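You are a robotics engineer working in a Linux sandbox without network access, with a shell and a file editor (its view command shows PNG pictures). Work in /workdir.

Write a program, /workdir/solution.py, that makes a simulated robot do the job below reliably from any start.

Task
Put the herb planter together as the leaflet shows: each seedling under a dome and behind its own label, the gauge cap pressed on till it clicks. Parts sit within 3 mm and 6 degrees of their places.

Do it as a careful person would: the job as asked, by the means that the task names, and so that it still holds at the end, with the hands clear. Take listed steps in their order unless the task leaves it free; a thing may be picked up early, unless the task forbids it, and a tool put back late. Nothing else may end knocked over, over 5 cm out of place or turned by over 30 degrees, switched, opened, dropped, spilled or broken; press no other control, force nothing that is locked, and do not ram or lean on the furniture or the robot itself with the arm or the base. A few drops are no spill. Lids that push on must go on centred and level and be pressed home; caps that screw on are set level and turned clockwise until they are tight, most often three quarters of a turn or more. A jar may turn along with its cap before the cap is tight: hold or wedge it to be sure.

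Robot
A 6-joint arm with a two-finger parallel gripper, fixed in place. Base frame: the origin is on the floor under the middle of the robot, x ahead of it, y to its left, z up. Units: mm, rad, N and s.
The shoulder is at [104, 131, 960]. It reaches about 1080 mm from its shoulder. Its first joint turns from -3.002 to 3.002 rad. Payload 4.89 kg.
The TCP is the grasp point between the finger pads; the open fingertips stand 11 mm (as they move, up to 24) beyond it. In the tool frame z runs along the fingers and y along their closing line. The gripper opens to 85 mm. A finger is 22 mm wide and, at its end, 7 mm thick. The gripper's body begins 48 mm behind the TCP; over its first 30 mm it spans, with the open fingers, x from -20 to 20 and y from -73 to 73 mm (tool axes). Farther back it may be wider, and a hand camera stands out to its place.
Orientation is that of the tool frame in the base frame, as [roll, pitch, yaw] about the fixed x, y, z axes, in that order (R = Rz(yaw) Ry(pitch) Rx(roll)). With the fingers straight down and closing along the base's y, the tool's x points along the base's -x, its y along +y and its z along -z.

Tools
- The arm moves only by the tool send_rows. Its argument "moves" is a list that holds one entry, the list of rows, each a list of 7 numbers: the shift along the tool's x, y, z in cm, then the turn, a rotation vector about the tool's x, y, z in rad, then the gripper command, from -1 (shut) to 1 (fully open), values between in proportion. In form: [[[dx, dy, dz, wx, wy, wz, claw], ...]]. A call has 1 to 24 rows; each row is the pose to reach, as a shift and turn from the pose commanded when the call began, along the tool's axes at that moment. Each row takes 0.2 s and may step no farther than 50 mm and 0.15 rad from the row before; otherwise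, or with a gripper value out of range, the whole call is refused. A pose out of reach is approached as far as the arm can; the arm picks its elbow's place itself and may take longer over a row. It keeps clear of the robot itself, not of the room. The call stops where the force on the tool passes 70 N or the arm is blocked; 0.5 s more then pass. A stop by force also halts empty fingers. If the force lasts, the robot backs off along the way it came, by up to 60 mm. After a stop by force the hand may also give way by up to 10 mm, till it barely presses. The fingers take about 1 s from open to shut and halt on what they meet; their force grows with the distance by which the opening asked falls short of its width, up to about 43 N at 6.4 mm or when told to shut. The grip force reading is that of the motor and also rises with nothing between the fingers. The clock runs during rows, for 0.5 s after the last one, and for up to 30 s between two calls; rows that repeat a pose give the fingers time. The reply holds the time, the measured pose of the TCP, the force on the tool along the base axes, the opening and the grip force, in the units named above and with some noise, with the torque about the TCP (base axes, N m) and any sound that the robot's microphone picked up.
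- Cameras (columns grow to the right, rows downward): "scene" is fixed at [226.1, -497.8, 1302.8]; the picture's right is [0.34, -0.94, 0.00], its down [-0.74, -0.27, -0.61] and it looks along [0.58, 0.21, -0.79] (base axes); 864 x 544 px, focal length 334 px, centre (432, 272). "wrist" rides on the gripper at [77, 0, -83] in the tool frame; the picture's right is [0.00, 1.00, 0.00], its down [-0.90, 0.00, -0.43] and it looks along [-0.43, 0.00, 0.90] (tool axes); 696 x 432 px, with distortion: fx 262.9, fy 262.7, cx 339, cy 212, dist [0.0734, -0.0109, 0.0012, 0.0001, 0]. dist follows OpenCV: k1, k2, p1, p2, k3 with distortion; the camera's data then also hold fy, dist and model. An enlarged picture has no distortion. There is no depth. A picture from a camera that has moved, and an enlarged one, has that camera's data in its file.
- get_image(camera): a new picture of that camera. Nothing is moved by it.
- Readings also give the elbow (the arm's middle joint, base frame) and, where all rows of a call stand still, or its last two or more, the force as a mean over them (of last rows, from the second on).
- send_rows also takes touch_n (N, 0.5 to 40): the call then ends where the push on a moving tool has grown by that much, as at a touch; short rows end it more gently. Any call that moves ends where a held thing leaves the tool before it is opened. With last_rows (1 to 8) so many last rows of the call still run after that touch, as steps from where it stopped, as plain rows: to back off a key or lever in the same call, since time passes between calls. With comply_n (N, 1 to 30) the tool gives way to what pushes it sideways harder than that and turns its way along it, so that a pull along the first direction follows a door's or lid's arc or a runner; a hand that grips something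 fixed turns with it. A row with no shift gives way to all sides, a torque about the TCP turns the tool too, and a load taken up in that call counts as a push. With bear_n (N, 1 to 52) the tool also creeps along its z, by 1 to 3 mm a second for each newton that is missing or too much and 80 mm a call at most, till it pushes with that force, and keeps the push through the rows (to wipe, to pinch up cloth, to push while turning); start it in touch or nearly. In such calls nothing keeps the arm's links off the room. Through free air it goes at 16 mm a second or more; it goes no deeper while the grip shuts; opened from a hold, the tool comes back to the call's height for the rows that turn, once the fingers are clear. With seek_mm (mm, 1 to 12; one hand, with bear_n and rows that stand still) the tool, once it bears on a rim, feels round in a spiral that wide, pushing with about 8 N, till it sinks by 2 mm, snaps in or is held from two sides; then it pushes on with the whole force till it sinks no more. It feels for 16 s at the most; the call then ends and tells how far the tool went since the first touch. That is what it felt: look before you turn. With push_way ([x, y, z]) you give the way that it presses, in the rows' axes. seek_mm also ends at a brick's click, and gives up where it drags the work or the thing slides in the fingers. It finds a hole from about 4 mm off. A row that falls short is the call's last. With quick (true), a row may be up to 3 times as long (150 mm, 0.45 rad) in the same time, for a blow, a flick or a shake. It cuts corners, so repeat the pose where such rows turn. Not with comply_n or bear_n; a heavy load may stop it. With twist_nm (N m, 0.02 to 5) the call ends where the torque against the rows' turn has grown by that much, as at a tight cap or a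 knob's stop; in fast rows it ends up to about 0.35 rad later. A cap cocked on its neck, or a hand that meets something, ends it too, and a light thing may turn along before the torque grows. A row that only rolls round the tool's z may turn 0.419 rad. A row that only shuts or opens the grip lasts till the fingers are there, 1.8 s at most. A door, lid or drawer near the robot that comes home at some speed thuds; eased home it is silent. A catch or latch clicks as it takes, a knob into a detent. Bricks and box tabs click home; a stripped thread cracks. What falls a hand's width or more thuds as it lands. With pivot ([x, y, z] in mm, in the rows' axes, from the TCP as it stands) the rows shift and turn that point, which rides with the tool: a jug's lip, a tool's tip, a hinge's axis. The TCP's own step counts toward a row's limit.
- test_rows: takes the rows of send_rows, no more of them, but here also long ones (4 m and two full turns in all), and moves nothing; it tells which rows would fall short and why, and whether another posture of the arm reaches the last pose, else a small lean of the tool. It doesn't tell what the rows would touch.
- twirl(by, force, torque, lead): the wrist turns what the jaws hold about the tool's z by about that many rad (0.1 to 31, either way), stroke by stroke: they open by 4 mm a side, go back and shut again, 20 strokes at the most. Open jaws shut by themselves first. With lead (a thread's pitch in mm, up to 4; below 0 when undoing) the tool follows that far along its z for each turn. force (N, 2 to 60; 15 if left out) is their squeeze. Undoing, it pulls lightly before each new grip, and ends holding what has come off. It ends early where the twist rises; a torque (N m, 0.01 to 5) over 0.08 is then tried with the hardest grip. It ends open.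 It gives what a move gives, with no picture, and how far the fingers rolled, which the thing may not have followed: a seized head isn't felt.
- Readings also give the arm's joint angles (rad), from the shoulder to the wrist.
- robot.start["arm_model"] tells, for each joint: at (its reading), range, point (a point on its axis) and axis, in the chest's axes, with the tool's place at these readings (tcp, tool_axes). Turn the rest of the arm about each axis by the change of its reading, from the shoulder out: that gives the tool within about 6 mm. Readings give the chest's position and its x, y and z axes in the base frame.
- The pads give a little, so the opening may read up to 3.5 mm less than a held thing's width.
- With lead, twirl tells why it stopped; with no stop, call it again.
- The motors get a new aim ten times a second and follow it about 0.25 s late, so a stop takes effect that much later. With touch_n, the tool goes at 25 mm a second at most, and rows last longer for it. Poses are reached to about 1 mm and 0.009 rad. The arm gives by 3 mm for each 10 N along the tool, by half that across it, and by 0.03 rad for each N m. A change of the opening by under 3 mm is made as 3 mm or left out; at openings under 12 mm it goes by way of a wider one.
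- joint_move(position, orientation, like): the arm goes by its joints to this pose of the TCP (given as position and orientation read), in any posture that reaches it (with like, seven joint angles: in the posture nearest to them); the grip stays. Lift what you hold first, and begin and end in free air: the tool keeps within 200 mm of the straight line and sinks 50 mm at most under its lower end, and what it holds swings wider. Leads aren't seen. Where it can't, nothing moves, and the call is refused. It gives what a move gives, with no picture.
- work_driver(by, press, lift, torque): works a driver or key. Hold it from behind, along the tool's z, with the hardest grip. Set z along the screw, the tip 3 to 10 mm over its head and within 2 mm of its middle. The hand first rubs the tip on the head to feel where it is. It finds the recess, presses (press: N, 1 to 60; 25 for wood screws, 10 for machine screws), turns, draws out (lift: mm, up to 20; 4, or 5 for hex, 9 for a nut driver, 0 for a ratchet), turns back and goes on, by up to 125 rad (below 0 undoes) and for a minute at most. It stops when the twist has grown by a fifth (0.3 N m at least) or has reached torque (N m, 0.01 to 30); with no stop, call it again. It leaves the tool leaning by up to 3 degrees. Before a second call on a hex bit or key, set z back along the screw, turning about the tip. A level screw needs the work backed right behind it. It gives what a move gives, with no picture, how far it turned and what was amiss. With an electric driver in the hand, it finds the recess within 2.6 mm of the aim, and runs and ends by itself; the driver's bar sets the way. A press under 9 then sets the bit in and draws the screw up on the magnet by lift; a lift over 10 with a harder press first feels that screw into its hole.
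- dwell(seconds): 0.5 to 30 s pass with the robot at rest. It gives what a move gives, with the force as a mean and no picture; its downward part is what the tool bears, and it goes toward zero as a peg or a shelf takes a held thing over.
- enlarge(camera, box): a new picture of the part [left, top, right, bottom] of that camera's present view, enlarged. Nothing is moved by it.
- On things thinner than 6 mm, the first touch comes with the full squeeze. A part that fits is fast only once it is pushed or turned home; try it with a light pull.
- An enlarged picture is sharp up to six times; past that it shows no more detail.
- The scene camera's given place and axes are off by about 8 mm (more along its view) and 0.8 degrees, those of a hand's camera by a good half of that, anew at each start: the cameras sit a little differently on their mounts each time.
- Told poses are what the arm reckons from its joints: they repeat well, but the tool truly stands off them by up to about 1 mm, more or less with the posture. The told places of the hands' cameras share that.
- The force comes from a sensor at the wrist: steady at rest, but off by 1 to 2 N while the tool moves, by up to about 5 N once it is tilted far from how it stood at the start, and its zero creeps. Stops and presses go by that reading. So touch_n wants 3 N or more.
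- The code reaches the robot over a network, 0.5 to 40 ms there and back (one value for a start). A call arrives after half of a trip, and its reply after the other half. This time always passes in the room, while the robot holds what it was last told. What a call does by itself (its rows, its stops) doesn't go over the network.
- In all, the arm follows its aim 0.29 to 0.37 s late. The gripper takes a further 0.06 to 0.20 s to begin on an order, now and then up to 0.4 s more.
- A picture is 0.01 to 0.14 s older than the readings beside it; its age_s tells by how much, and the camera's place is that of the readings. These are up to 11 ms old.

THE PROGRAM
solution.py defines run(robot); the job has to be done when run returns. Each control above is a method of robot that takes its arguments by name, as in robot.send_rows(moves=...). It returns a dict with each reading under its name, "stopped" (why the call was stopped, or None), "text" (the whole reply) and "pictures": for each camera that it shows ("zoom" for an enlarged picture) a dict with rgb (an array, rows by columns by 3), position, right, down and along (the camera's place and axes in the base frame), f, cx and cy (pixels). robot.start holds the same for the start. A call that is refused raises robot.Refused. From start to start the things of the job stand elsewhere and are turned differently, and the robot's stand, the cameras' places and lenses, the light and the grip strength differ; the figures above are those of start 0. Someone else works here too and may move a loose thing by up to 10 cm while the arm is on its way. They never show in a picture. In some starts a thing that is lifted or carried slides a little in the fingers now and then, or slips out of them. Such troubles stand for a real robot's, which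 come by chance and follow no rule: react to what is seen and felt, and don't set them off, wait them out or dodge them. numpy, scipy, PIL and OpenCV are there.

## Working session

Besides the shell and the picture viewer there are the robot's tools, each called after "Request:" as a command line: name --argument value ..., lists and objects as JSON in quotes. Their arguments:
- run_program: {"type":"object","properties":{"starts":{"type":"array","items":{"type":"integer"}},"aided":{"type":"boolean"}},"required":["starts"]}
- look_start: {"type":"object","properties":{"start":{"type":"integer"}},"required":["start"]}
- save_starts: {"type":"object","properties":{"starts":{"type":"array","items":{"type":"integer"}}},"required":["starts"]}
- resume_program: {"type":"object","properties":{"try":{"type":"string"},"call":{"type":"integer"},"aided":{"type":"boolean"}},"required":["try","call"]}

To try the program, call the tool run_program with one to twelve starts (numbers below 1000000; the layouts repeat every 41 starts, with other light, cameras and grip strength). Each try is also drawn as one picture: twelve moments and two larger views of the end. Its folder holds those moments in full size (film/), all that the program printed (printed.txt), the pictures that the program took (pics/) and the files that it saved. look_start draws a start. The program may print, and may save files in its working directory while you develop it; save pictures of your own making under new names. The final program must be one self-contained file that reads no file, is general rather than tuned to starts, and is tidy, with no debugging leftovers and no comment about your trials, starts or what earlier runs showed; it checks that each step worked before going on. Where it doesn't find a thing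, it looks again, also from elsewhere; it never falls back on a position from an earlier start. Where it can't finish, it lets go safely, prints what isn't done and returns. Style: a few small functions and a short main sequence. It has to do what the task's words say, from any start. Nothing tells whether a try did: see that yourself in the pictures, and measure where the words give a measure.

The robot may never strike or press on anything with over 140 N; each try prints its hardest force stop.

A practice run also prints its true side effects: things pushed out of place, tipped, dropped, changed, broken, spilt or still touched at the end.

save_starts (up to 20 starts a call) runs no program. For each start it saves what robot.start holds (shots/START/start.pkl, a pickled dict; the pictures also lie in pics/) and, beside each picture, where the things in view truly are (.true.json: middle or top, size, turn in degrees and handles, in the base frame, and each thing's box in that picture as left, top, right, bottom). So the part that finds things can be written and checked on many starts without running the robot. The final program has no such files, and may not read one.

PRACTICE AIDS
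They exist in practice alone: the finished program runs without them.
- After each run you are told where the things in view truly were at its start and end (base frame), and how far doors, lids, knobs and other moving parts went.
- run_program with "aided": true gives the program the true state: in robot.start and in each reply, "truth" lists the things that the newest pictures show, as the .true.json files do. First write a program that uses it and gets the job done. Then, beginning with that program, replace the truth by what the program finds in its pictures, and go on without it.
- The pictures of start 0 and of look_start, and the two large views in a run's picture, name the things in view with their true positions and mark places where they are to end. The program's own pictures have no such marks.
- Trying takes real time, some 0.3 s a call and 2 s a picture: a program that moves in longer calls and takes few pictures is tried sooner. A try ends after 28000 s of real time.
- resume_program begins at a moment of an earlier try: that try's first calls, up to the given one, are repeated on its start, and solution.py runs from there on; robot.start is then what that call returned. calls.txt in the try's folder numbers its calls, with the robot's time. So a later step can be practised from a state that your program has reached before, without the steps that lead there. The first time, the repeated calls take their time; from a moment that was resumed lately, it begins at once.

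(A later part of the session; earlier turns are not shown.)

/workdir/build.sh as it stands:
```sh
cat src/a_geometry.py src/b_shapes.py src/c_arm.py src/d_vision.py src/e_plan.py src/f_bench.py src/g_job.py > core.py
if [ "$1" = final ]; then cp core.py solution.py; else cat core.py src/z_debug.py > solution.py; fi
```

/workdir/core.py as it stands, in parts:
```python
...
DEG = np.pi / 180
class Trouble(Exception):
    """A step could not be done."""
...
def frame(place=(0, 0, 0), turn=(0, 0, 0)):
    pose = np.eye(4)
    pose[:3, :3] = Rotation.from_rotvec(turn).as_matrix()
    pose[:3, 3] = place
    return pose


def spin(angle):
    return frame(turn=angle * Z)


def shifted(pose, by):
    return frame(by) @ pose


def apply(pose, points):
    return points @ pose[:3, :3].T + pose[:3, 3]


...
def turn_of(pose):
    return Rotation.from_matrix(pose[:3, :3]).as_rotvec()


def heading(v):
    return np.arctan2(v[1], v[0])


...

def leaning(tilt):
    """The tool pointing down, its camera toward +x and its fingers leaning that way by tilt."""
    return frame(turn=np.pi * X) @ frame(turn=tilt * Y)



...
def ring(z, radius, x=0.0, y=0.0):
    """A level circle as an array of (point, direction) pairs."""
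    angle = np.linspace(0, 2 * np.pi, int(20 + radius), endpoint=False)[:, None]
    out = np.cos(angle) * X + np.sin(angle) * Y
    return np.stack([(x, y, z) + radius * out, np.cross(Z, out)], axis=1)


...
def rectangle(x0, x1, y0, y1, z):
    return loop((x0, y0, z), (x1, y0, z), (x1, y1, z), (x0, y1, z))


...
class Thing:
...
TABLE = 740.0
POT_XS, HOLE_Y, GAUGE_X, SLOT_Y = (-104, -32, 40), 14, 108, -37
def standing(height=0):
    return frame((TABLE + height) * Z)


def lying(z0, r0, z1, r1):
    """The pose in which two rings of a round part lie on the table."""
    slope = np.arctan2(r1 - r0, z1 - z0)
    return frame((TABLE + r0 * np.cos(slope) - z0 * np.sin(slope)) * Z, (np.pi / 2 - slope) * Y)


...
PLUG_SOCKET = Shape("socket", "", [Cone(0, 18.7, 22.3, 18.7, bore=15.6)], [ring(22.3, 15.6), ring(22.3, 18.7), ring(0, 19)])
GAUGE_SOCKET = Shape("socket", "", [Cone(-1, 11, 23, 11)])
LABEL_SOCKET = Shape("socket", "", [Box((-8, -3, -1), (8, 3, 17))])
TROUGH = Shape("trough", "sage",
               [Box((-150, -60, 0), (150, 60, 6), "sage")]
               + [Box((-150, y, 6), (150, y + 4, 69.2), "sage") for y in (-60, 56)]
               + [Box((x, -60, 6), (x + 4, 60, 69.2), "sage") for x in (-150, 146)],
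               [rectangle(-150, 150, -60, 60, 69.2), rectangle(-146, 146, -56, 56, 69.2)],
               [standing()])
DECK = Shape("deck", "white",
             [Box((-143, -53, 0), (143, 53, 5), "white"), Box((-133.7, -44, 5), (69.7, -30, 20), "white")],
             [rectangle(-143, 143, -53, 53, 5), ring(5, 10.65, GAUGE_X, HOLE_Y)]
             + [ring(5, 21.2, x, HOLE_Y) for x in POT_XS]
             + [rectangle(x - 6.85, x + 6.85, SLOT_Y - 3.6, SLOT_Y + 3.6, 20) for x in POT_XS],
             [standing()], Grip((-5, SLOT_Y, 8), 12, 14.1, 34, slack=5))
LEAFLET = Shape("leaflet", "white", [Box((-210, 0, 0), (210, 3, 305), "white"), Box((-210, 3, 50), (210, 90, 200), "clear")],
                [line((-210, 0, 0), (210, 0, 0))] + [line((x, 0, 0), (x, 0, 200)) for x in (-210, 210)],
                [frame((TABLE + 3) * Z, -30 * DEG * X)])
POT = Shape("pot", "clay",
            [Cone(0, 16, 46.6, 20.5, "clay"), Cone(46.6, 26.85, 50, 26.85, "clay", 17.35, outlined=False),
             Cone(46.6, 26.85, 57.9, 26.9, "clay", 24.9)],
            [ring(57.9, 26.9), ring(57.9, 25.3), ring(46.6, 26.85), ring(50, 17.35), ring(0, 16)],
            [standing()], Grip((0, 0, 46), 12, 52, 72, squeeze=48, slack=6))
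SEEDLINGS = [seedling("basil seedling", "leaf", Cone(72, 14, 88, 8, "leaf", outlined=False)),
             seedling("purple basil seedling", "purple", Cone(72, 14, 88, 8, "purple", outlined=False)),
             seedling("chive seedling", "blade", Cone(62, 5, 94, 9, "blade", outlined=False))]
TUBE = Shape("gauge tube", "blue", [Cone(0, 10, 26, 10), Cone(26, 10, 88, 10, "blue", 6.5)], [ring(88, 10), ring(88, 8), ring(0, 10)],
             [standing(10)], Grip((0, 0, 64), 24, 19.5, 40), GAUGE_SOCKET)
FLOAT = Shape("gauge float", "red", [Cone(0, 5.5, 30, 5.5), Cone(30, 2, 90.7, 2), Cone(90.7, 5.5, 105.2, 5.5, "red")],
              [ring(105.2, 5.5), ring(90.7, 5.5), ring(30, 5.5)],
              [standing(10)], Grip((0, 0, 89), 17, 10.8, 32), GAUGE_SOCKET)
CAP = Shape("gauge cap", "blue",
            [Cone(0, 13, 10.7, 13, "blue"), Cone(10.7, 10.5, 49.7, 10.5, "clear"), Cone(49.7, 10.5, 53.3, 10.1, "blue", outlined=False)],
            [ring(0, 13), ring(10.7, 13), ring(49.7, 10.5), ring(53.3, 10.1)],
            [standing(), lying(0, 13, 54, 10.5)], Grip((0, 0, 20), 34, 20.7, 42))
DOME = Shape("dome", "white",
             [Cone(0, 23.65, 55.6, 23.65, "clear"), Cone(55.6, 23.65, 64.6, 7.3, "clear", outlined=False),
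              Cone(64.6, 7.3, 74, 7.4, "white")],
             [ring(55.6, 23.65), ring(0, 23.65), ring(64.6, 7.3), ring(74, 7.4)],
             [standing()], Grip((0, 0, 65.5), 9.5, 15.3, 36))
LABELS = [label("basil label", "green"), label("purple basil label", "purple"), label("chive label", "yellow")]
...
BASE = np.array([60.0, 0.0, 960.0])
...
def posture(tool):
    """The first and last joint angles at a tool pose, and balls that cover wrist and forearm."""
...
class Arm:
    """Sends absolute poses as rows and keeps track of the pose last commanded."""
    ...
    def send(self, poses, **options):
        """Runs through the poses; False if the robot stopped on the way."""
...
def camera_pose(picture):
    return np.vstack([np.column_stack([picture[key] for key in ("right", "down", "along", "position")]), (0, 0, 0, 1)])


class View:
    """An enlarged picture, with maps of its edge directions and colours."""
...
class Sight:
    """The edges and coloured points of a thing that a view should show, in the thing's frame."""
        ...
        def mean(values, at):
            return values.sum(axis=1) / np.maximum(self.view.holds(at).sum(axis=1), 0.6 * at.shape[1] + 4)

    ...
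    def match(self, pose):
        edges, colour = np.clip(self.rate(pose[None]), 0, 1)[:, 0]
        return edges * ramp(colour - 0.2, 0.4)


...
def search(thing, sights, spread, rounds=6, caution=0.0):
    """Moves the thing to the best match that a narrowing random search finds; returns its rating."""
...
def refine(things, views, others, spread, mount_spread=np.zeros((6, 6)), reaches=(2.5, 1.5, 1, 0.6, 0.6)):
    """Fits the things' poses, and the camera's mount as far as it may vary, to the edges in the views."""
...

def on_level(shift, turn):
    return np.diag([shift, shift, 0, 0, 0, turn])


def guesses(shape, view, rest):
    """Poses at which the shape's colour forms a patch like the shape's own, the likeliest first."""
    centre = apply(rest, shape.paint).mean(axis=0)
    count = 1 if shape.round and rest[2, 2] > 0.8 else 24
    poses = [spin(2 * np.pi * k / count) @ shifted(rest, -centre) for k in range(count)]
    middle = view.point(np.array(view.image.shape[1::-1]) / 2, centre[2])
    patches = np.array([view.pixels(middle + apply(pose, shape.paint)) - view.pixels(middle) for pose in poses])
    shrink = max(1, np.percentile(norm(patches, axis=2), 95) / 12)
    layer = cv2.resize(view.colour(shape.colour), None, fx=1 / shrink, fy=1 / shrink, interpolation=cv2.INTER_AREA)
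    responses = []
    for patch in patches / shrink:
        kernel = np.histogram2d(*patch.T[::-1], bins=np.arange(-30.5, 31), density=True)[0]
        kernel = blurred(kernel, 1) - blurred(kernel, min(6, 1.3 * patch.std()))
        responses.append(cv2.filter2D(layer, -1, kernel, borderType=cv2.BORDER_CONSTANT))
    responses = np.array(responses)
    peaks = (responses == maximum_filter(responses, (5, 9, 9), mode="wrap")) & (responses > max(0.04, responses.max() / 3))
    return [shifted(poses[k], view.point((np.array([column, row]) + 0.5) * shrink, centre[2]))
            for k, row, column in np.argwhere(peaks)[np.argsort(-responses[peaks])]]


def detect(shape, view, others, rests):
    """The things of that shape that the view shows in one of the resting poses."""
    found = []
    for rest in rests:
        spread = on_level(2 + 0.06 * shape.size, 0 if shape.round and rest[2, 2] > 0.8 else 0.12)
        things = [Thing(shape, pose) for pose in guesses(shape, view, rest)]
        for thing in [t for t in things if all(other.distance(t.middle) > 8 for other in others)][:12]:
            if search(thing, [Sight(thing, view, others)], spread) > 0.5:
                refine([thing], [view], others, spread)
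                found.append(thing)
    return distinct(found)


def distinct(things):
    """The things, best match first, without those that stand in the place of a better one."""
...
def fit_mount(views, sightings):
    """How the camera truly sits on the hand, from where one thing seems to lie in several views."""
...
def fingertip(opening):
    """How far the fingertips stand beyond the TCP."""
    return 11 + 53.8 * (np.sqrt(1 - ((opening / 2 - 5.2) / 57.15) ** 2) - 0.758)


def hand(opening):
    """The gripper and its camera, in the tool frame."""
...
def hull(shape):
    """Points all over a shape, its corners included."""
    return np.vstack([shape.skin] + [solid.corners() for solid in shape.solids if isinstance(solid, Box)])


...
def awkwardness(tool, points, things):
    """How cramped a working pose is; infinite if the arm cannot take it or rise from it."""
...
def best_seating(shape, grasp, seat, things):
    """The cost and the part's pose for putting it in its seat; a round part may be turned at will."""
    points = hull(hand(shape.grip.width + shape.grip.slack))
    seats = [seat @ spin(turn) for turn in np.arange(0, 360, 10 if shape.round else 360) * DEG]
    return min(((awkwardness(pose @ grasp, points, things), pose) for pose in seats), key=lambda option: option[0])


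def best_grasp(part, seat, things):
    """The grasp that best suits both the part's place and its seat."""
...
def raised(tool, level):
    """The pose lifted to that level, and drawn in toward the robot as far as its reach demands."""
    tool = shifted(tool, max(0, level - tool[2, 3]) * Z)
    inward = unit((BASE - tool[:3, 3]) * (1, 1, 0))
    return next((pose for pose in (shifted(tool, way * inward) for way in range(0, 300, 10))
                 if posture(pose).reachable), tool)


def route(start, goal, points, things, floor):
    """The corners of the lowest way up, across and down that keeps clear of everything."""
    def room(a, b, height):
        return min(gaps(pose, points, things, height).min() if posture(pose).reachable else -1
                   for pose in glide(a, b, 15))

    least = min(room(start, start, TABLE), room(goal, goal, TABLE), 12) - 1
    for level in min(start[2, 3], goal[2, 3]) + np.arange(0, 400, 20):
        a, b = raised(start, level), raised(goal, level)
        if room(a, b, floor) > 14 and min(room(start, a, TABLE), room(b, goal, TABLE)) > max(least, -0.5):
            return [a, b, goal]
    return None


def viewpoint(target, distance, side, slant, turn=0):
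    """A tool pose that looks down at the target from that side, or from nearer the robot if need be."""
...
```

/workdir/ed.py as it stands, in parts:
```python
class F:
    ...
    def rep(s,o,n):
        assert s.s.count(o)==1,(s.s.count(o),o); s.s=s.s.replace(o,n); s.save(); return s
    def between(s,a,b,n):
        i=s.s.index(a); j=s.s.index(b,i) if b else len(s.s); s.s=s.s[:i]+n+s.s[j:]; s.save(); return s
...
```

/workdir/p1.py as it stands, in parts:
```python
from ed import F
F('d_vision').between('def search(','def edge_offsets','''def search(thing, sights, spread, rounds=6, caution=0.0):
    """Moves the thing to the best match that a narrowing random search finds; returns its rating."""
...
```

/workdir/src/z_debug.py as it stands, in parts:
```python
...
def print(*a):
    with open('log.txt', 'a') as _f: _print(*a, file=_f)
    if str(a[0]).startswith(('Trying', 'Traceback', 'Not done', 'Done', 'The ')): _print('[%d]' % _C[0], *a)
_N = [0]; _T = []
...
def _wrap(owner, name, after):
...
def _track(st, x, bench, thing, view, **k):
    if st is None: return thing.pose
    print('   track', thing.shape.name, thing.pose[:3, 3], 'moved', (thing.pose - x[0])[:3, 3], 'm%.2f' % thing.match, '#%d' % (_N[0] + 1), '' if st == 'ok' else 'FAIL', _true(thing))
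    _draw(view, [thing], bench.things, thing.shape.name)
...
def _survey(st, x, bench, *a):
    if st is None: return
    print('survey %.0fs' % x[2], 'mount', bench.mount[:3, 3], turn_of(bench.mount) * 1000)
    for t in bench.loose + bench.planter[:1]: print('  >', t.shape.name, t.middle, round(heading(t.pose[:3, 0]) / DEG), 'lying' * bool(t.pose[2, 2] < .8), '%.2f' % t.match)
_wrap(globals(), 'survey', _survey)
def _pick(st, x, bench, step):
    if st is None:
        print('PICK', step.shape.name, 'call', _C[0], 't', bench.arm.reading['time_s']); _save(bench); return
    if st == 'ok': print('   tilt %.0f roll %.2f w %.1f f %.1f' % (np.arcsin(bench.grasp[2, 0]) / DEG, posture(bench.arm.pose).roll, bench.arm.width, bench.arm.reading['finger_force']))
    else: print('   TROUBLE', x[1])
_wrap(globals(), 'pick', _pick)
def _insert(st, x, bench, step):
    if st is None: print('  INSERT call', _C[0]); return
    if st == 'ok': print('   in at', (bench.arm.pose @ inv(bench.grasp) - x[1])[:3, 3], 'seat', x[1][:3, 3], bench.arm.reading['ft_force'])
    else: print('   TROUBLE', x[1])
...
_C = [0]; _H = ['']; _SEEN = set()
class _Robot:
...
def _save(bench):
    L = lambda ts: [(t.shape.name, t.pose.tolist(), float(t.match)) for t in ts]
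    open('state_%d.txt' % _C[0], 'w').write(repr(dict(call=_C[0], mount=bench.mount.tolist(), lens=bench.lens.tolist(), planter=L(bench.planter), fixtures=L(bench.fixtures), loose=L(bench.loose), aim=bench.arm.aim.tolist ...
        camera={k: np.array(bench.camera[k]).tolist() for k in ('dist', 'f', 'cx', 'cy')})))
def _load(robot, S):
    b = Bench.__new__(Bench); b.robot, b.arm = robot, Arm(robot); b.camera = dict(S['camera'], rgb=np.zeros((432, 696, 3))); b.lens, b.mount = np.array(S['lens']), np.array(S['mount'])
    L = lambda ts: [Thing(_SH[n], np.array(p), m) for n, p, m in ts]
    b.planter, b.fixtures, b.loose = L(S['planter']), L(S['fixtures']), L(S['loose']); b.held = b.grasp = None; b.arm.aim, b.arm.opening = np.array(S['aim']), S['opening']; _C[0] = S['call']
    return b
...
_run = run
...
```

```bash
cd /workdir && cat ed.py off.py off2.py && grep -n "track trough\|> trough\|hold foot" runs/023_start*/log.txt | awk -F: '!s[$1]++ || s[$1]<4' | cut -c1-170
```

```text
class F:
    def __init__(s,n): s.n='/workdir/src/'+n+'.py'; s.s=open(s.n).read()
    def rep(s,o,n):
        assert s.s.count(o)==1,(s.s.count(o),o); s.s=s.s.replace(o,n); s.save(); return s
    def between(s,a,b,n):
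        i=s.s.index(a); j=s.s.index(b,i) if b else len(s.s); s.s=s.s[:i]+n+s.s[j:]; s.save(); return s
    def save(s): open(s.n,'w').write(s.s)
from vt import *
import json,re
def pic(f):
    p=json.load(open(f[:-4]+'.json'));p['rgb']=cv2.imread(f)[...,::-1];return p
def mount_of(run):
    m=re.search(r'mount \[(.*?)\] \[(.*?)\]',open(run+'/printed.txt').read());return frame(np.fromstring(m[1],sep=' '),np.fromstring(m[2],sep=' ')/1000)
LENS=np.eye(4);LENS[:3]=np.array([[0,1,0],[-.9026,0,-.4305],[-.4305,0,.9026],[77,0,-83]]).T
def view(run,f,w=85,M=None):
    p=pic(f);return View(p,mount_of(run) if M is None else M,[Thing(hand(w),camera_pose(p)@inv(LENS))])
def zooms(run): return sorted(glob.glob(run+'/pics/*zoom.png'))
def crop(v,things,others=(),mm=70,out=260):
    t=things[0];c=v.pixels(t.middle);r=mm*v.focal/norm(t.middle-v.pose[:3,3]);k=out/2/r
    A=np.float32([[k,0,out/2-k*c[0]],[0,k,out/2-k*c[1]]]);im=cv2.warpAffine(np.clip(v.image,0,255).astype(np.uint8),A,(out,out),flags=cv2.INTER_CUBIC)
    for t in things:
        S=Sight(t,v,list(others))
        for P,col in ((S.edges[:,0],(255,0,255)),(S.paint,(0,255,255))):
            for u,w in v.pixels(apply(t.pose,P))*k+A[:,2]: cv2.circle(im,(int(np.clip(u,-9,999)),int(np.clip(w,-9,999))),1,col,-1)
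    return im
from off import *
import sys
run=sys.argv[1];s=int(run.split('start')[1])%41;T=json.load(open(f'shots/{s}/pics/000_scene.true.json'))['things']
V=[view(run,f) for f in zooms(run)[int(sys.argv[2]):int(sys.argv[2])+12]];known=[]
for name,shape in [('',TROUGH),('',LEAFLET),('planter deck',DECK),*NAMES.items()]:
    t0=time.time();F=find_all(shape,V,known,shape.rests);C=[t['centre'] for t in T if t['name']==name] or [F[0].middle]
    print('  %-22s'%shape.name,' '.join('%.2f/%.1f'%(t.match,min(norm((t.middle-c)[:2]) for c in C)) for t in F[:6]),' t=%.1f'%(time.time()-t0))
    if not name: known+=F[:1]
runs/023_start0/log.txt:18:  > trough [ 597.7 -285.6  774.6] -135  0.88
runs/023_start0/log.txt:25:   track trough [ 597.5 -285.5  740. ] moved [-0.1  0.1 -0. ] m0.75 #3  
runs/023_start0/log.txt:26:   hold foot(tool) [ 0.5 -0.6 -0.4] turn [ 0.3 -0.6 -0.2] m0.72 w 14.1 #4  ERR [-0.5 -0.2] 1.4 tilt 0
runs/023_start2/log.txt:19:  > trough [ 738.  -356.   774.6] -135  0.78
runs/023_start2/log.txt:26:   track trough [ 737.7 -356.4  740. ] moved [-0.2 -0.4  0. ] m0.78 #3  
runs/023_start2/log.txt:27:   hold foot(tool) [0.9 0.5 0.3] turn [ 0.2 -0.   0.1] m0.77 w 13.9 #4  ERR [-0.1  0.7] 0.6 tilt 0
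runs/023_start3/log.txt:18:  > trough [ 633.4 -392.8  774.6] -135  0.84
runs/023_start3/log.txt:25:   track trough [ 633.2 -392.4  740. ] moved [-0.2  0.4  0. ] m0.79 #3  
runs/023_start3/log.txt:26:   hold foot(tool) [ 0.4 -0.8  5.9] turn [ 0.  -0.4 -0.3] m0.71 w 14.1 #4  ERR [ 0.2 -1.3] 2.0 tilt 1
runs/023_start4/log.txt:18:  > trough [ 631.9 -390.2  774.6] -134  0.86
runs/023_start4/log.txt:25:   track trough [ 632.3 -390.5  740. ] moved [ 0.5 -0.3  0. ] m0.78 #3  
runs/023_start4/log.txt:26:   hold foot(tool) [ 0.2  0.7 -0.5] turn [ 0.2 -0.1 -0.2] m0.70 w 14.0 #4  ERR [0.  1.5] 0.4 tilt 0
runs/023_start5/log.txt:18:  > trough [ 738.7 -286.5  774.6] -135  0.84
runs/023_start5/log.txt:25:   track trough [ 738.3 -286.5  740. ] moved [-0.4  0.1  0. ] m0.81 #3  
runs/023_start5/log.txt:26:   hold foot(tool) [-0.4 -0.2 -1.2] turn [ 0.2 -0.1 -0.1] m0.78 w 14.1 #4  ERR [ 0.2 -0.3] 1.3 tilt 0
runs/023_start6/log.txt:19:  > trough [ 598.  -358.2  774.6] -135  0.83
runs/023_start6/log.txt:26:   track trough [ 597.1 -357.6  740. ] moved [-1.   0.6  0. ] m0.81 #3  
runs/023_start6/log.txt:27:   hold foot(tool) [ 0.9  0.2 -0.4] turn [-0.5  0.1  0.3] m0.74 w 14.0 #4  ERR [-0.5 -0.6] 0.6 tilt 0
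```

```bash
cd /workdir && cp -r src tmp/src_v3 && python3 - <<'E'
from ed import F
F('a_geometry').rep("import re\nfrom dataclasses import dataclass\nfrom itertools import product\n","import re\nfrom contextlib import suppress\nfrom dataclasses import dataclass\nfrom itertools import cycle, product\n")
b=F('b_shapes')
b.between('@dataclass\nclass Grip','@dataclass(eq=False)\nclass Shape','''@dataclass
class Grip:
    """Where a part is held (from foot upward, over length), how wide it is there, and the hand's openings."""
    foot: tuple
    length: float
    width: float
    wide: float
    closing: tuple = (0,)
    slack: float = 8

    def holds(self, reading):
        return reading["finger_force"] > 1.5 and 0.5 * self.width < reading["gripper_width"] < self.width + 3.5


''')
b.rep('''    holder: "Shape" = None
''','''    holder: "Shape" = None
    falls: list = ()
''')
b.rep('''[standing(5)], Grip((0, 0, 45), 15, 29.7, 50, squeeze=28, slack=12), PLUG_SOCKET)''','''[standing(5)], Grip((0, 0, 45), 15, 29.7, 50, closing=GENTLY, slack=12), PLUG_SOCKET,
                 falls=[lying(0, 11.5, 59.5, 16.1)])''')
b.rep('''[standing(10)], Grip((0, 0, 30), 18, 2.7, 22, slack=11), LABEL_SOCKET)''','''[standing(10)], Grip((0, 0, 30), 18, 2.7, 22, slack=11), LABEL_SOCKET,
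                 falls=[frame((TABLE + 1.5) * Z, -90 * DEG * X)])''')
b.rep("POT_XS, HOLE_Y, GAUGE_X, SLOT_Y = (-104, -32, 40), 14, 108, -37\n","POT_XS, HOLE_Y, GAUGE_X, SLOT_Y = (-104, -32, 40), 14, 108, -37\nGENTLY = (37.4, 34.3, 31.2, 28.1, 25)  # a root plug is crushed if the fingers meet it at speed\n")
b.rep("Grip((0, 0, 46), 12, 52, 72, squeeze=48, slack=6))","Grip((0, 0, 46), 12, 52, 72, closing=(48,), slack=6), falls=[lying(0, 16, 46.6, 26.85)])")
b.rep("Grip((0, 0, 64), 24, 19.5, 40), GAUGE_SOCKET)","Grip((0, 0, 64), 24, 19.5, 40), GAUGE_SOCKET, falls=[lying(0, 10, 88, 10)])")
b.rep("Grip((0, 0, 89), 17, 10.8, 32), GAUGE_SOCKET)","Grip((0, 0, 89), 17, 10.8, 32), GAUGE_SOCKET, falls=[lying(0, 5.5, 105, 5.5)])")
b.rep("Grip((0, 0, 65.5), 9.5, 15.3, 36))","Grip((0, 0, 65.5), 9.5, 15.3, 36), falls=[lying(0, 23.65, 55.6, 23.65)])")
E
cat > src/f_bench.py <<'E'


# ---------------------------------------------------------------- the robot at its table

class Bench:
    """The robot, what it knows to be on the table, and what it holds."""

    def __init__(self, robot):
        self.robot, self.arm = robot, Arm(robot)
        self.camera = robot.start["pictures"]["wrist"]
        self.lens = inv(self.arm.pose) @ camera_pose(self.camera)
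        self.mount, self.calibrated = np.eye(4), False
        self.planter, self.fixtures, self.loose = {}, [], []
        self.held = self.grasp = self.origin = None
        self.angles = cycle(np.array([(0, 20), (25, 10), (-25, 28)]) * DEG)

    @property
    def things(self):
        return [*self.planter.values(), *self.fixtures, *self.loose]

    def look(self, points, margin):
        """An enlarged picture of the hand camera that shows the points."""
        camera = self.camera
        local = apply(inv(self.arm.pose @ self.lens), points)
        depth = np.maximum(local[:, 2:], 30)
        squared = ((local[:, :2] / depth) ** 2).sum(axis=1, keepdims=True).clip(0, 2)
        bent = 1 + camera["dist"][0] * squared + camera["dist"][1] * squared**2
        pixels = local[:, :2] / depth * bent * camera["f"] + (camera["cx"], camera["cy"])
        pad, size = margin * camera["f"] / depth.mean(), np.array(camera["rgb"].shape[1::-1])
        box = [*np.clip(pixels.min(axis=0) - pad, 0, size - 40), *np.clip(pixels.max(axis=0) + pad, 40, size)]
        picture = self.robot.enlarge(camera="wrist", box=[float(side) for side in box])["pictures"]["zoom"]
        blockers = [Thing(hand(self.arm.width), self.arm.pose)]
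        if self.held:
            self.held.pose = self.arm.pose @ inv(self.grasp)
            blockers.append(self.held)
        return View(picture, self.mount, blockers)

    def look_at(self, thing, margin=10):
        return self.look(apply(thing.pose, thing.shape.skin), margin)

    def look_from(self, target, reach, distance, side, slant, turn=0):
        self.travel(viewpoint(target, distance, side, slant, turn))
        field = rectangle(-reach, reach, -1.5 * reach, 1.5 * reach, 0)[:, 0]
        return self.look(target + apply(spin(side + turn), field), 0)

    def look_around(self, target, reach, distance):
        """Three views of a place, from different sides."""
        side = heading(-self.planter["trough"].pose[:3, 1])
        return [self.look_from(target, reach, distance, side + aside * DEG, slant * DEG, -aside * DEG)
                for aside, slant in ((0, 5), (-50, 30), (50, 30))]

    def travel(self, goal):
        """Takes the hand, and what it holds, to the goal without touching anything."""
        points = hull(hand(max(self.arm.width, self.arm.opening)))
        if self.held:
            points = np.vstack([points, apply(inv(self.grasp), hull(self.held.shape))])
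        for corner in route(self.arm.aim, goal, points, self.things, TABLE + (30 if self.held else 110)):
            if abs(corner - self.arm.aim).max() > 0.5 or norm(turn_of(inv(corner) @ self.arm.aim)) > 0.01:
                self.move(corner)

    def reaches(self, goal, step=40, **options):
        """Moves straight toward the goal and tells whether it got there; Trouble if the held part is lost."""
        for _ in range(3):
            arrived = self.arm.move(goal, step, **options)
            if self.held and not self.held.shape.grip.holds(self.arm.reading):
                name, self.held = self.held.shape.name, None
                raise Trouble(f"the {name} slipped out of the fingers")
            if "left the tool" not in str(self.arm.reading["stopped"]):
                break
        return arrived

    def move(self, goal, step=40, **options):
        if not self.reaches(goal, step, **options):
            raise Trouble(f"the arm did not get through ({self.arm.reading['stopped']})")

    def rise(self, height):
        self.move(raised(self.arm.aim, self.arm.aim[2, 3] + height), step=12)

    def track(self, thing, view, shift=2.5):
        """Refits a thing that should be about where it was; Trouble if it is not there."""
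        if refit(thing, [view], self.things, on_level(thing, shift), caution=0.04) < 0.25:
            raise Trouble(f"the {thing.shape.name} is not where it was")


def find_anywhere(bench, shape):
    """Looks round the robot until a large thing shows."""
    for bearing in np.array([-30, 0, -60, 30, 60, -90, 90]) * DEG:
        target = BASE * (1, 1, 0) + TABLE * Z + 630 * spin(bearing)[:3, 0]
        found = detect(shape, bench.look_from(target, 300, 520, bearing + np.pi, 0), [], shape.rests)
        if found and found[0].match > 0.5:
            return found[0]
    raise Trouble(f"the {shape.name} was not found")


def calibrate(bench):
    """Finds how the camera sits on the hand by looking at the deck from several sides."""
    deck, views, sightings = find_anywhere(bench, DECK), [], []
    side = heading(BASE - deck.middle)
    for distance, slant, turn in (330, 0, 0), (300, 12, 80), (240, 30, 0), (300, 12, -80), (250, -12, 0):
        view = bench.look_from(deck.middle, 150, distance, side, slant * DEG, turn * DEG)
        seen = Thing(DECK, deck.pose)
        search(seen, [Sight(seen, view, [])], np.diag([10, 10, 0, 0, 0, 0.02]))
        refine([seen], [view], [], np.diag([5, 5, 5, 0.01, 0.01, 0.02]))
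        views.append(view)
        sightings.append(seen)
    mount, deck = fit_mount(views, sightings)
    if min(Sight(deck, view, []).match(deck.pose) for view in views) < 0.5:
        raise Trouble("the camera could not be calibrated")
    bench.mount, bench.calibrated = mount, True


def find_all(shape, views, others, rests):
    """The things of that shape on which the views agree, best first."""
    found = distinct([thing for view in views for thing in detect(shape, view, others, rests) if thing.match > 0.25])
    for thing in found:
        showing = [view for view in views if Sight(thing, view, others).shown > 0.6]
        if showing:
            refit(thing, showing, others, on_level(thing, 3))
        thing.match *= min(1, 0.4 + 0.3 * len(showing))
    return [thing for thing in distinct(found) if thing.match > 0.25]


def find_leaflet(trough, views):
    """The leaflet that stands behind the trough and faces it, as a list of one or none."""
    def behind(leaflet):
        pose = inv(trough.pose) @ leaflet.pose
        return abs(pose[0, 3]) < 350 and 60 < pose[1, 3] < 400 and pose[0, 0] > 0.8

    guessed = [Thing(LEAFLET, pose) for view in views for pose in guesses(LEAFLET, view, LEAFLET.rests[0])]
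    leaflets = list(filter(behind, guessed))[:24]
    for leaflet in leaflets:
        showing = [view for view in views if Sight(leaflet, view, []).shown > 0.3] or views
        search(leaflet, [Sight(leaflet, view, []) for view in showing], on_level(leaflet, 25), rounds=7)
        refine([leaflet], showing, [], on_level(leaflet, 10), reaches=(6, 3, 1.5))
    return distinct(leaflets)[:1]


def look_over(bench):
    """Views that cover the whole table, taken from another angle each time."""
    if not bench.planter:
        trough = bench.planter["trough"] = find_anywhere(bench, TROUGH)
        trough.pose = facing(trough.pose, trough.middle - BASE)
    trough = bench.planter["trough"]
    aside, slant = next(bench.angles)
    spots = [(x, y, 30) for row, y in enumerate((-150, 30, 210)) for x in (380, 120, -140, -400)[::(-1) ** row]]
    views = [bench.look_from(spot, 180, 410, heading(-trough.pose[:3, 1]) + aside, slant, -aside)
             for spot in apply(trough.pose, np.array(spots))]
    for found in find_all(TROUGH, views, [*bench.planter.values()][1:], TROUGH.rests)[:1]:
        moved = facing(found.pose, trough.pose[:3, 1]) @ inv(trough.pose)
        for thing in bench.planter.values():
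            thing.pose = moved @ thing.pose
    return views


def still_there(thing, views, others):
    showing = [view for view in views if Sight(thing, view, others).shown > 0.6]
    return showing and refit(thing, showing, others, on_level(thing, 2), caution=0.04) > max(0.25, 0.6 * thing.match)


def survey(bench, wanted):
    """Finds the planter, the leaflet and the parts that are still wanted, looking again while any is missing."""
    for _ in range(3):
        untouched = not bench.planter
        views = look_over(bench)
        trough = bench.planter["trough"]
        bench.fixtures = bench.fixtures or find_leaflet(trough, views)
        bench.loose = [thing for thing in bench.loose if still_there(thing, views, bench.things)]
        missing = {shape: wanted.count(shape) - sum(thing.shape is shape for thing in bench.loose) for shape in wanted}
        found = [thing for shape in missing if missing[shape]
                 for thing in find_all(shape, views, bench.things, [*shape.rests, *(() if untouched else shape.falls)])]
        for thing in sorted(found, key=lambda t: -t.match + max(0, norm(t.middle - trough.middle) - 550) / 500):
            if missing[thing.shape] and all(other.distance(thing.middle) > 12 for other in bench.loose):
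                if thing.shape in LABELS and thing.in_holder:
                    thing.pose = facing(thing.pose, trough.pose[:3, 1])
                bench.loose.append(thing)
                missing[thing.shape] -= 1
        if bench.fixtures and not any(missing.values()):
            return
E
cat > src/g_job.py <<'E'


# ---------------------------------------------------------------- the job

@dataclass
class Step:
    """A part, the earlier part that takes it, and its seat in that part's frame.

    The part hovers `hover` over its seat, meets the opening at `entry`, has `play` sideways there,
    and is let go `drop` over its seat. A close fit has a `hook`: the point of the part that goes
    first, the shift that makes that point clear the rim, and the tilt that keeps the rest up.
    """
    name: str
    shape: Shape
    host: str
    seat: tuple
    hover: float
    entry: float
    play: float
    drop: float = 0
    hook: tuple = None


SIDES = "left", "middle", "right"
STEPS = [Step("deck", DECK, "trough", (0, 0, 58), 25, 11, 2, hook=((143, 53, 0), (-2.5, -2.5, 0), (-4.5, 3, 0))),
         *(Step(f"{side} pot", POT, "deck", (x, HOLE_Y, -41), 66, 46, 4, drop=2) for side, x in zip(SIDES, POT_XS)),
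         *(Step(herb.name, herb, f"{side} pot", (0, 0, 4), 60, 46, 3, drop=11) for side, herb in zip(SIDES, SEEDLINGS)),
         Step("gauge tube", TUBE, "deck", (GAUGE_X, HOLE_Y, -52), 66, 57, 0.9),
         Step("gauge float", FLOAT, "gauge tube", (0, 0, 5), 92, 83, 2),
         Step("gauge cap", CAP, "gauge tube", (0, 0, 81), 38, 7, 1.2, hook=((10.3, 0, 0), (2.2, 0, 0), (0, 10, 0))),
         *(Step(f"{side} dome", DOME, f"{side} pot", (0, 0, 50), 62, 8, 1.5) for side in SIDES),
         *(Step(tag.name, tag, "deck", (x, SLOT_Y, 6), 24, 14, 1.2) for x, tag in zip(POT_XS, LABELS))]


def seat_of(bench, step):
    return bench.planter[step.host].pose @ frame(step.seat)


def is_seated(part, seat):
    off = inv(seat) @ part.pose
    turn = np.arccos(min(1, off[2, 2])) if part.shape.round else norm(turn_of(off))
    return norm(apply(off, part.shape.middle) - part.shape.middle) < 3.5 and turn < 6 * DEG


def pick(bench, part, seat):
    """Takes the part up with a grasp that also suits its seat."""
    arm, grip = bench.arm, part.shape.grip
    grasp = best_grasp(part, seat, bench.things)
    arm.opening = grip.wide
    tips = apply(part.pose @ grasp, fingertip(grip.width) * Z)[2]
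    above = apply(part.pose, part.shape.skin)[:, 2].max() + 18 - tips
    bench.travel(raised(part.pose @ grasp, (part.pose @ grasp)[2, 3] + max(above, TABLE + 135 - tips)))
    bench.track(part, bench.look_at(part, 40), shift=4)
    bench.move(shifted(part.pose @ grasp, above * Z), step=20)
    bench.track(part, bench.look_at(part))
    bench.move(shifted(part.pose @ grasp, (above - 4) * Z))
    bench.move(part.pose @ grasp, step=4, touch_n=4)
    for opening in grip.closing:
        arm.grip(opening)
    bench.loose.remove(part)
    if not grip.holds(arm.reading):
        arm.grip(grip.wide)
        raise Trouble(f"the fingers missed the {part.shape.name}")
    bench.held, bench.grasp, bench.origin = part, grasp, part.pose
    bench.rise(48)


def measure_hold(bench, view):
    """Finds how the held part truly sits between the fingers."""
    part, tool = bench.held, bench.arm.pose
    lever = part.middle - apply(tool, (fingertip(bench.arm.width) - 6) * Z)
    shifts = [tool[:3, 0], 0.3 * tool[:3, 1], 2 * Z]
    turns = [0.008 * tool[:3, 0], 0.03 * tool[:3, 1], 0.008 * tool[:3, 2]]
    spread = np.array([[*shift, 0, 0, 0] for shift in shifts] + [[*np.cross(turn, lever), *turn] for turn in turns])
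    refit(part, [view], [], spread, rounds=5, caution=0.04)
    bench.grasp = inv(part.pose) @ tool


def line_up(bench, step):
    """Brings the held part over its seat, measures both afresh, and returns the part's pose in the seat."""
    part, host = bench.held, bench.planter[step.host]
    cost, seating = best_seating(part.shape, bench.grasp, shifted(seat_of(bench, step), step.drop * Z), bench.things)
    if cost == np.inf:
        raise Trouble(f"the {part.shape.name} cannot be seated as it is held")
    turn = spin(heading((inv(host.pose) @ seating)[:3, 0]))
    if part.shape is DECK:  # held level, it would hide the trough
        bench.travel(seat_of(bench, step) @ frame((0, 75, 150), 30 * DEG * X) @ bench.grasp)
        bench.track(host, bench.look_at(host), shift=1.5)
    bench.travel(shifted(seat_of(bench, step), step.hover * Z) @ turn @ bench.grasp)
    opening = apply(seat_of(bench, step), ring(step.entry, 25)[:, 0])
    view = bench.look(np.vstack([apply(bench.arm.pose @ inv(bench.grasp), part.shape.skin), opening]), 8)
    measure_hold(bench, view)
    if part.shape is not DECK:
        bench.track(host, view if host.shape.round else bench.look_at(host), shift=1.5)
    return seat_of(bench, step) @ turn


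def lower(bench, seat, height):
    """Lowers the held part to that height over the seat, or until it touches; returns the height reached."""
    bench.reaches(shifted(seat, height * Z) @ bench.grasp, step=2, touch_n=4)
    return (bench.arm.pose @ inv(bench.grasp))[2, 3] - seat[2, 3]


def tip_in(bench, step, rim):
    """Tilts the held part, dips its low edge past the rim, draws it against the rim and rights it."""
    edge, aside, tilt = np.array(step.hook)
    towards = spin(heading(bench.grasp[:3, 0]))
    marks = np.array([(0, 0, 0), (1, 0.3, 1), (1, -0.3, 1), (-0.9, -0.57, 1), (-0.7, -0.65, 0)])
    way = [mark for a, b in zip(marks, marks[1:]) for mark in np.linspace(a, b, 6)[1:]]
    moves = [frame(edge + shift * aside + up * step.entry * Z, turn * tilt * DEG) @ frame(-edge) for shift, up, turn in way]
    bench.arm.send([rim @ towards @ move @ inv(towards) @ bench.grasp for move in moves], touch_n=12)


def insert(bench, step):
    """Puts the held part into its seat, trying around the opening wherever it lands on the rim."""
    for spread in 1, 1.4, 2:
        seat = line_up(bench, step)
        bench.move(shifted(seat, (step.hover - 2) * Z) @ bench.grasp)
        for k in range(7):
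            aim = shifted(seat, bool(k) * spread * step.play * spin(k + spread)[:3, 0])
            if k:
                bench.move(shifted(aim, (step.entry + 4) * Z) @ bench.grasp, step=5)
            height = lower(bench, aim, step.drop or -2.5)
            if step.hook and abs(height - step.entry) < 4:
                tip_in(bench, step, shifted(aim, height * Z))
                height = lower(bench, aim, -2.5)
            if height < step.drop + 3.5:
                return seat
            bench.move(shifted(aim, max(step.entry + 4, height + 2) * Z) @ bench.grasp, step=5)
    raise Trouble(f"the {step.name} does not go in")


def let_go(bench, pose):
    """Opens the fingers, leaving the held part at that pose, and lifts them clear of it."""
    part, grip = bench.held, bench.held.shape.grip
    bench.arm.grip(grip.width + grip.slack)
    part.pose, bench.held = pose, None
    bench.loose.append(part)
    bench.rise(grip.length + 50)


def place(bench, step):
    """Takes the step's part to its seat and makes sure that it stays there."""
    seat = seat_of(bench, step)
    parts = [thing for thing in bench.loose if thing.shape is step.shape]
    if not parts:
        raise Trouble(f"the {step.name} was not found")
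    part = min(parts, key=lambda thing: norm(thing.middle - seat[:3, 3]))
    if not is_seated(part, seat):
        pick(bench, part, shifted(seat, step.drop * Z))
        let_go(bench, insert(bench, step))
        bench.track(part, bench.look_at(part), shift=1.5)
    bench.loose.remove(part)
    bench.planter[step.name] = part


def press_cap(bench):
    """Presses the cap down with the shut fingers until it clicks."""
    arm, cap = bench.arm, bench.planter["gauge cap"]
    others = [thing for thing in bench.things if thing.shape not in (CAP, FLOAT)]
    poses = [cap.pose @ frame(54 * Z) @ spin(turn * DEG) @ leaning(tilt * DEG) @ frame(-fingertip(0) * Z)
             for tilt in (0, -10, -20) for turn in range(0, 360, 15)]
    tool = min(poses, key=lambda pose: awkwardness(pose, hull(hand(0)), others) + 1e4 * (1 + pose[2, 2]))
    arm.grip(0)
    bench.travel(shifted(tool, 20 * Z))
    arm.move(shifted(tool, -8 * Z), step=2, touch_n=4)
    while not arm.clicked and arm.reading["ft_force"][2] < 58 and arm.aim[2, 3] > tool[2, 3] - 40:
        if not arm.send([shifted(arm.aim, -1.5 * Z)] * 2):
            break
    bench.rise(90)
    if not arm.clicked:
        raise Trouble("the gauge cap did not click")


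def inspect(bench):
    """Checks from several sides that the domes and labels, which sit loosely, are all still in their seats."""
    views = bench.look_around(bench.planter["deck"].middle + 25 * Z, 100, 290)
    for step in STEPS:
        part = bench.planter[step.name]
        if step.shape in (DECK, POT):
            refit(part, views, bench.things, on_level(part, 1.5), caution=0.04)
        elif step.shape in (DOME, *LABELS):
            refit(part, views, bench.things, np.diag([2, 2, 2, 0.03, 0.03, 0.03]), caution=0.04)
            if part.match < 0.2 or not is_seated(part, seat_of(bench, step)):
                bench.loose.append(bench.planter.pop(step.name))
    if bench.loose:
        raise Trouble(f"the {bench.loose[0].shape.name} is out of its seat")


def withdraw(bench):
    """Sets down whatever is held, if possible where it came from, and lifts the hand clear."""
    with suppress(Trouble):
        if bench.held:
            bench.travel(shifted(bench.origin, 48 * Z) @ bench.grasp)
    with suppress(Trouble):
        if bench.held:
            lower(bench, bench.arm.aim @ inv(bench.grasp), TABLE - 5 - bench.arm.aim[2, 3])
            let_go(bench, bench.arm.pose @ inv(bench.grasp))
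    with suppress(Trouble):
        bench.rise(max(0, TABLE + 230 - bench.arm.aim[2, 3]))


def steps_left(bench):
    return [step for step in STEPS if step.name not in bench.planter]


def assemble(bench):
    """Does whatever steps of the leaflet are not done yet."""
    for step in STEPS:
        if step.name not in bench.planter:
            place(bench, step)
        if step.shape is CAP and not bench.arm.clicked:
            press_cap(bench)
    inspect(bench)


def run(robot):
    bench = Bench(robot)
    for _ in range(10):
        try:
            if not bench.calibrated:
                calibrate(bench)
            survey(bench, [step.shape for step in steps_left(bench)])
            assemble(bench)
            print("The planter is put together.")
            return
        except Trouble as trouble:
            print(f"Stopped short, as {trouble}.")
            withdraw(bench)
    undone = [step.name for step in steps_left(bench)] + ["the cap's click"] * (not bench.arm.clicked)
    print("Not done:", ", ".join(undone) or "the final check")
E
python3 - <<'E'
import sys; sys.path.insert(0,'/workdir')
from ed import F
F('a_geometry').rep('''def leaning(tilt):''','''def facing(pose, back):
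    """The pose, or the same turned by half a turn, whichever has its y that way."""
    return pose @ spin(np.pi * (pose[:3, 1] @ back < 0))


def leaning(tilt):''')
v=F('d_vision')
v.between('def on_level','def guesses','''def refit(thing, views, others, spread, rounds=4, caution=0.0):
    """Fits a thing to the views, starting from where it is thought to be; returns its match."""
    search(thing, [Sight(thing, view, others) for view in views], spread, rounds, caution)
    refine([thing], views, others, spread)
    return thing.match


def on_level(thing, shift):
    """The spread of poses of a thing that may have slid and turned on its level."""
    turn = 0 if thing.shape.round and thing.upright else min(0.12, shift / thing.shape.size)
    return np.diag([shift, shift, 0, 0, 0, turn])


''')
v.rep('''        spread = on_level(2 + 0.06 * shape.size, 0 if shape.round and rest[2, 2] > 0.8 else 0.12)
''','''        spread = on_level(Thing(shape, rest), 2 + 0.06 * shape.size)
''')
F('e_plan').rep('''            return [a, b, goal]
    return None''','''            return [a, b, goal]
    raise Trouble("no free way was found")''')
E
```

```text
(no output)
```

```bash
cd /workdir && python3 - <<'E'
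from ed import F
v=F('d_vision')
v.between('def on_level','def guesses','''def on_level(thing, shift, turn=None):
    """The spread of poses of a thing that may have slid and turned on its level."""
    turn = 0 if thing.shape.round and thing.upright else turn or shift / thing.shape.size / 2
    return np.diag([shift, shift, 0, 0, 0, turn])


''')
v.rep("on_level(Thing(shape, rest), 2 + 0.06 * shape.size)","on_level(Thing(shape, rest), 2 + 0.06 * shape.size, 0.12)")
f=F('f_bench')
f.rep("on_level(thing, 3))","on_level(thing, 3, 0.05))").rep("on_level(leaflet, 25)","on_level(leaflet, 25, 0.1)").rep("on_level(leaflet, 10)","on_level(leaflet, 10, 0.05)")
f.rep("np.diag([10, 10, 0, 0, 0, 0.02])","on_level(seen, 10, 0.02)")
f.between('def still_there','def survey','''def still_there(thing, views, others):
    enough = max(0.25, 0.6 * thing.match)
    showing = [view for view in views if Sight(thing, view, others).shown > 0.6]
    return showing and refit(thing, showing, others, on_level(thing, 2), caution=0.04) > enough


''')
g=F('g_job')
g.between('''    arm.grip(0)
    bench.travel(shifted(tool, 20''','def inspect','''    arm.grip(0)
    for force in 50, 60:
        bench.travel(shifted(tool, 20 * Z))
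        arm.move(shifted(tool, -8 * Z), step=2, touch_n=4)
        while not arm.clicked and arm.reading["ft_force"][2] < force and arm.aim[2, 3] > tool[2, 3] - 40:
            if not arm.send([shifted(arm.aim, -1.5 * Z)] * 2):
                break
        bench.rise(90)
        if arm.clicked:
            return


''')
g.rep('''        if bench.held:
            bench.travel(shifted(bench.origin''','''        if bench.held:
            bench.rise(30)
            bench.travel(shifted(bench.origin''')
g.rep('''        if step.name not in bench.planter:
            place(bench, step)
''','''        if step.name not in bench.planter:
            if step.shape is CAP:
                bench.arm.clicked = False
            place(bench, step)
''')
g.between('''            print("The planter is put''',None,'''            break
        except Trouble as trouble:
            print(f"Stopped short, as {trouble}.")
            withdraw(bench)
    undone = [step.name for step in steps_left(bench)] + ["the cap's click"] * (not bench.arm.clicked)
    print(f"Not done: {', '.join(undone)}." if undone else "The planter is put together.")
''')
d=F('z_debug')
d.rep("('Trying', 'Traceback', 'Not done', 'Done', 'The ')","('Stopped', 'Traceback', 'Not done', 'The ')")
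d.rep("bench.loose + bench.planter[:1]","bench.loose + [bench.planter['trough']]")
d.rep("round(heading(t.pose[:3, 0]) / DEG), 'lying'","round(heading(t.pose[:3, 0]) / DEG, 1), 'lying'")
d.between("def _pick","def _insert","""def _place(st, x, bench, step):
    if st is None:
        print('PLACE', step.name, 'call', _C[0], 't', bench.arm.reading['time_s']); _save(bench); _H[0] = step.name
_wrap(globals(), 'place', _place)
def _pick(st, x, bench, part, seat):
    if st == 'ok': print('   tilt %.0f roll %.2f w %.1f f %.1f' % (np.arcsin(bench.grasp[2, 0]) / DEG, posture(bench.arm.pose).roll, bench.arm.width, bench.arm.reading['finger_force']))
_wrap(globals(), 'pick', _pick)
def _press(st, x, bench):
    if st: print('PRESS', st, bench.arm.clicked, 'call', _C[0])
_wrap(globals(), 'press_cap', _press)
def _inspect(st, x, bench):
    if st is None: _save(bench); print('INSPECT call', _C[0]); return
    for s in STEPS[10:]:
        p = bench.planter.get(s.name)
        if p is not None:
            off = inv(seat_of(bench, s)) @ p.pose; print('   ', s.name, apply(off, p.shape.middle) - p.shape.middle, turn_of(off) / DEG, '%.2f' % p.match)
    for p in bench.loose: print('    OUT', p.shape.name, p.pose[:3, 3], turn_of(p.pose) / DEG, '%.2f' % p.match)
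_wrap(globals(), 'inspect', _inspect)
""")
d.rep("planter=L(bench.planter)","clicked=bench.arm.clicked, planter=dict(zip(bench.planter, L(bench.planter.values())))")
d.rep("b.planter, b.fixtures, b.loose = L(S['planter']), L(S['fixtures']), L(S['loose']);","P = S['planter'] if isinstance(S['planter'], dict) else dict(zip(['trough'] + [s.name for s in STEPS], S['planter'])); b.calibrated = True; b.arm.clicked = S.get('clicked', False); b.angles = cycle(np.array([(25, 10), (-25, 28), (0, 20)]) * DEG)\n    b.planter, b.fixtures, b.loose = dict(zip(P, L(P.values()))), L(S['fixtures']), L(S['loose']);")
d.between("def run(robot)",None,"""def run(robot):
    global Bench, survey
    try:
        if _STATE is not None:
            b = _load(_Robot(robot), _STATE); Bench = lambda r: b; real = survey
            def survey(*a): globals()['survey'] = real
        _run(_Robot(robot))
    except Exception: print(traceback.format_exc()[:10] + traceback.format_exc()[-500:])
""")
d.rep("print('   track', thing.shape.name, thing.pose[:3, 3],","print('   track', thing.shape.name, thing.pose[:3, 3], '%.2f' % (heading(thing.pose[:3, 0]) / DEG) * (not thing.shape.round),")
E
sh build.sh && python3 -c "import solution"
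```

```text
(no output)
```

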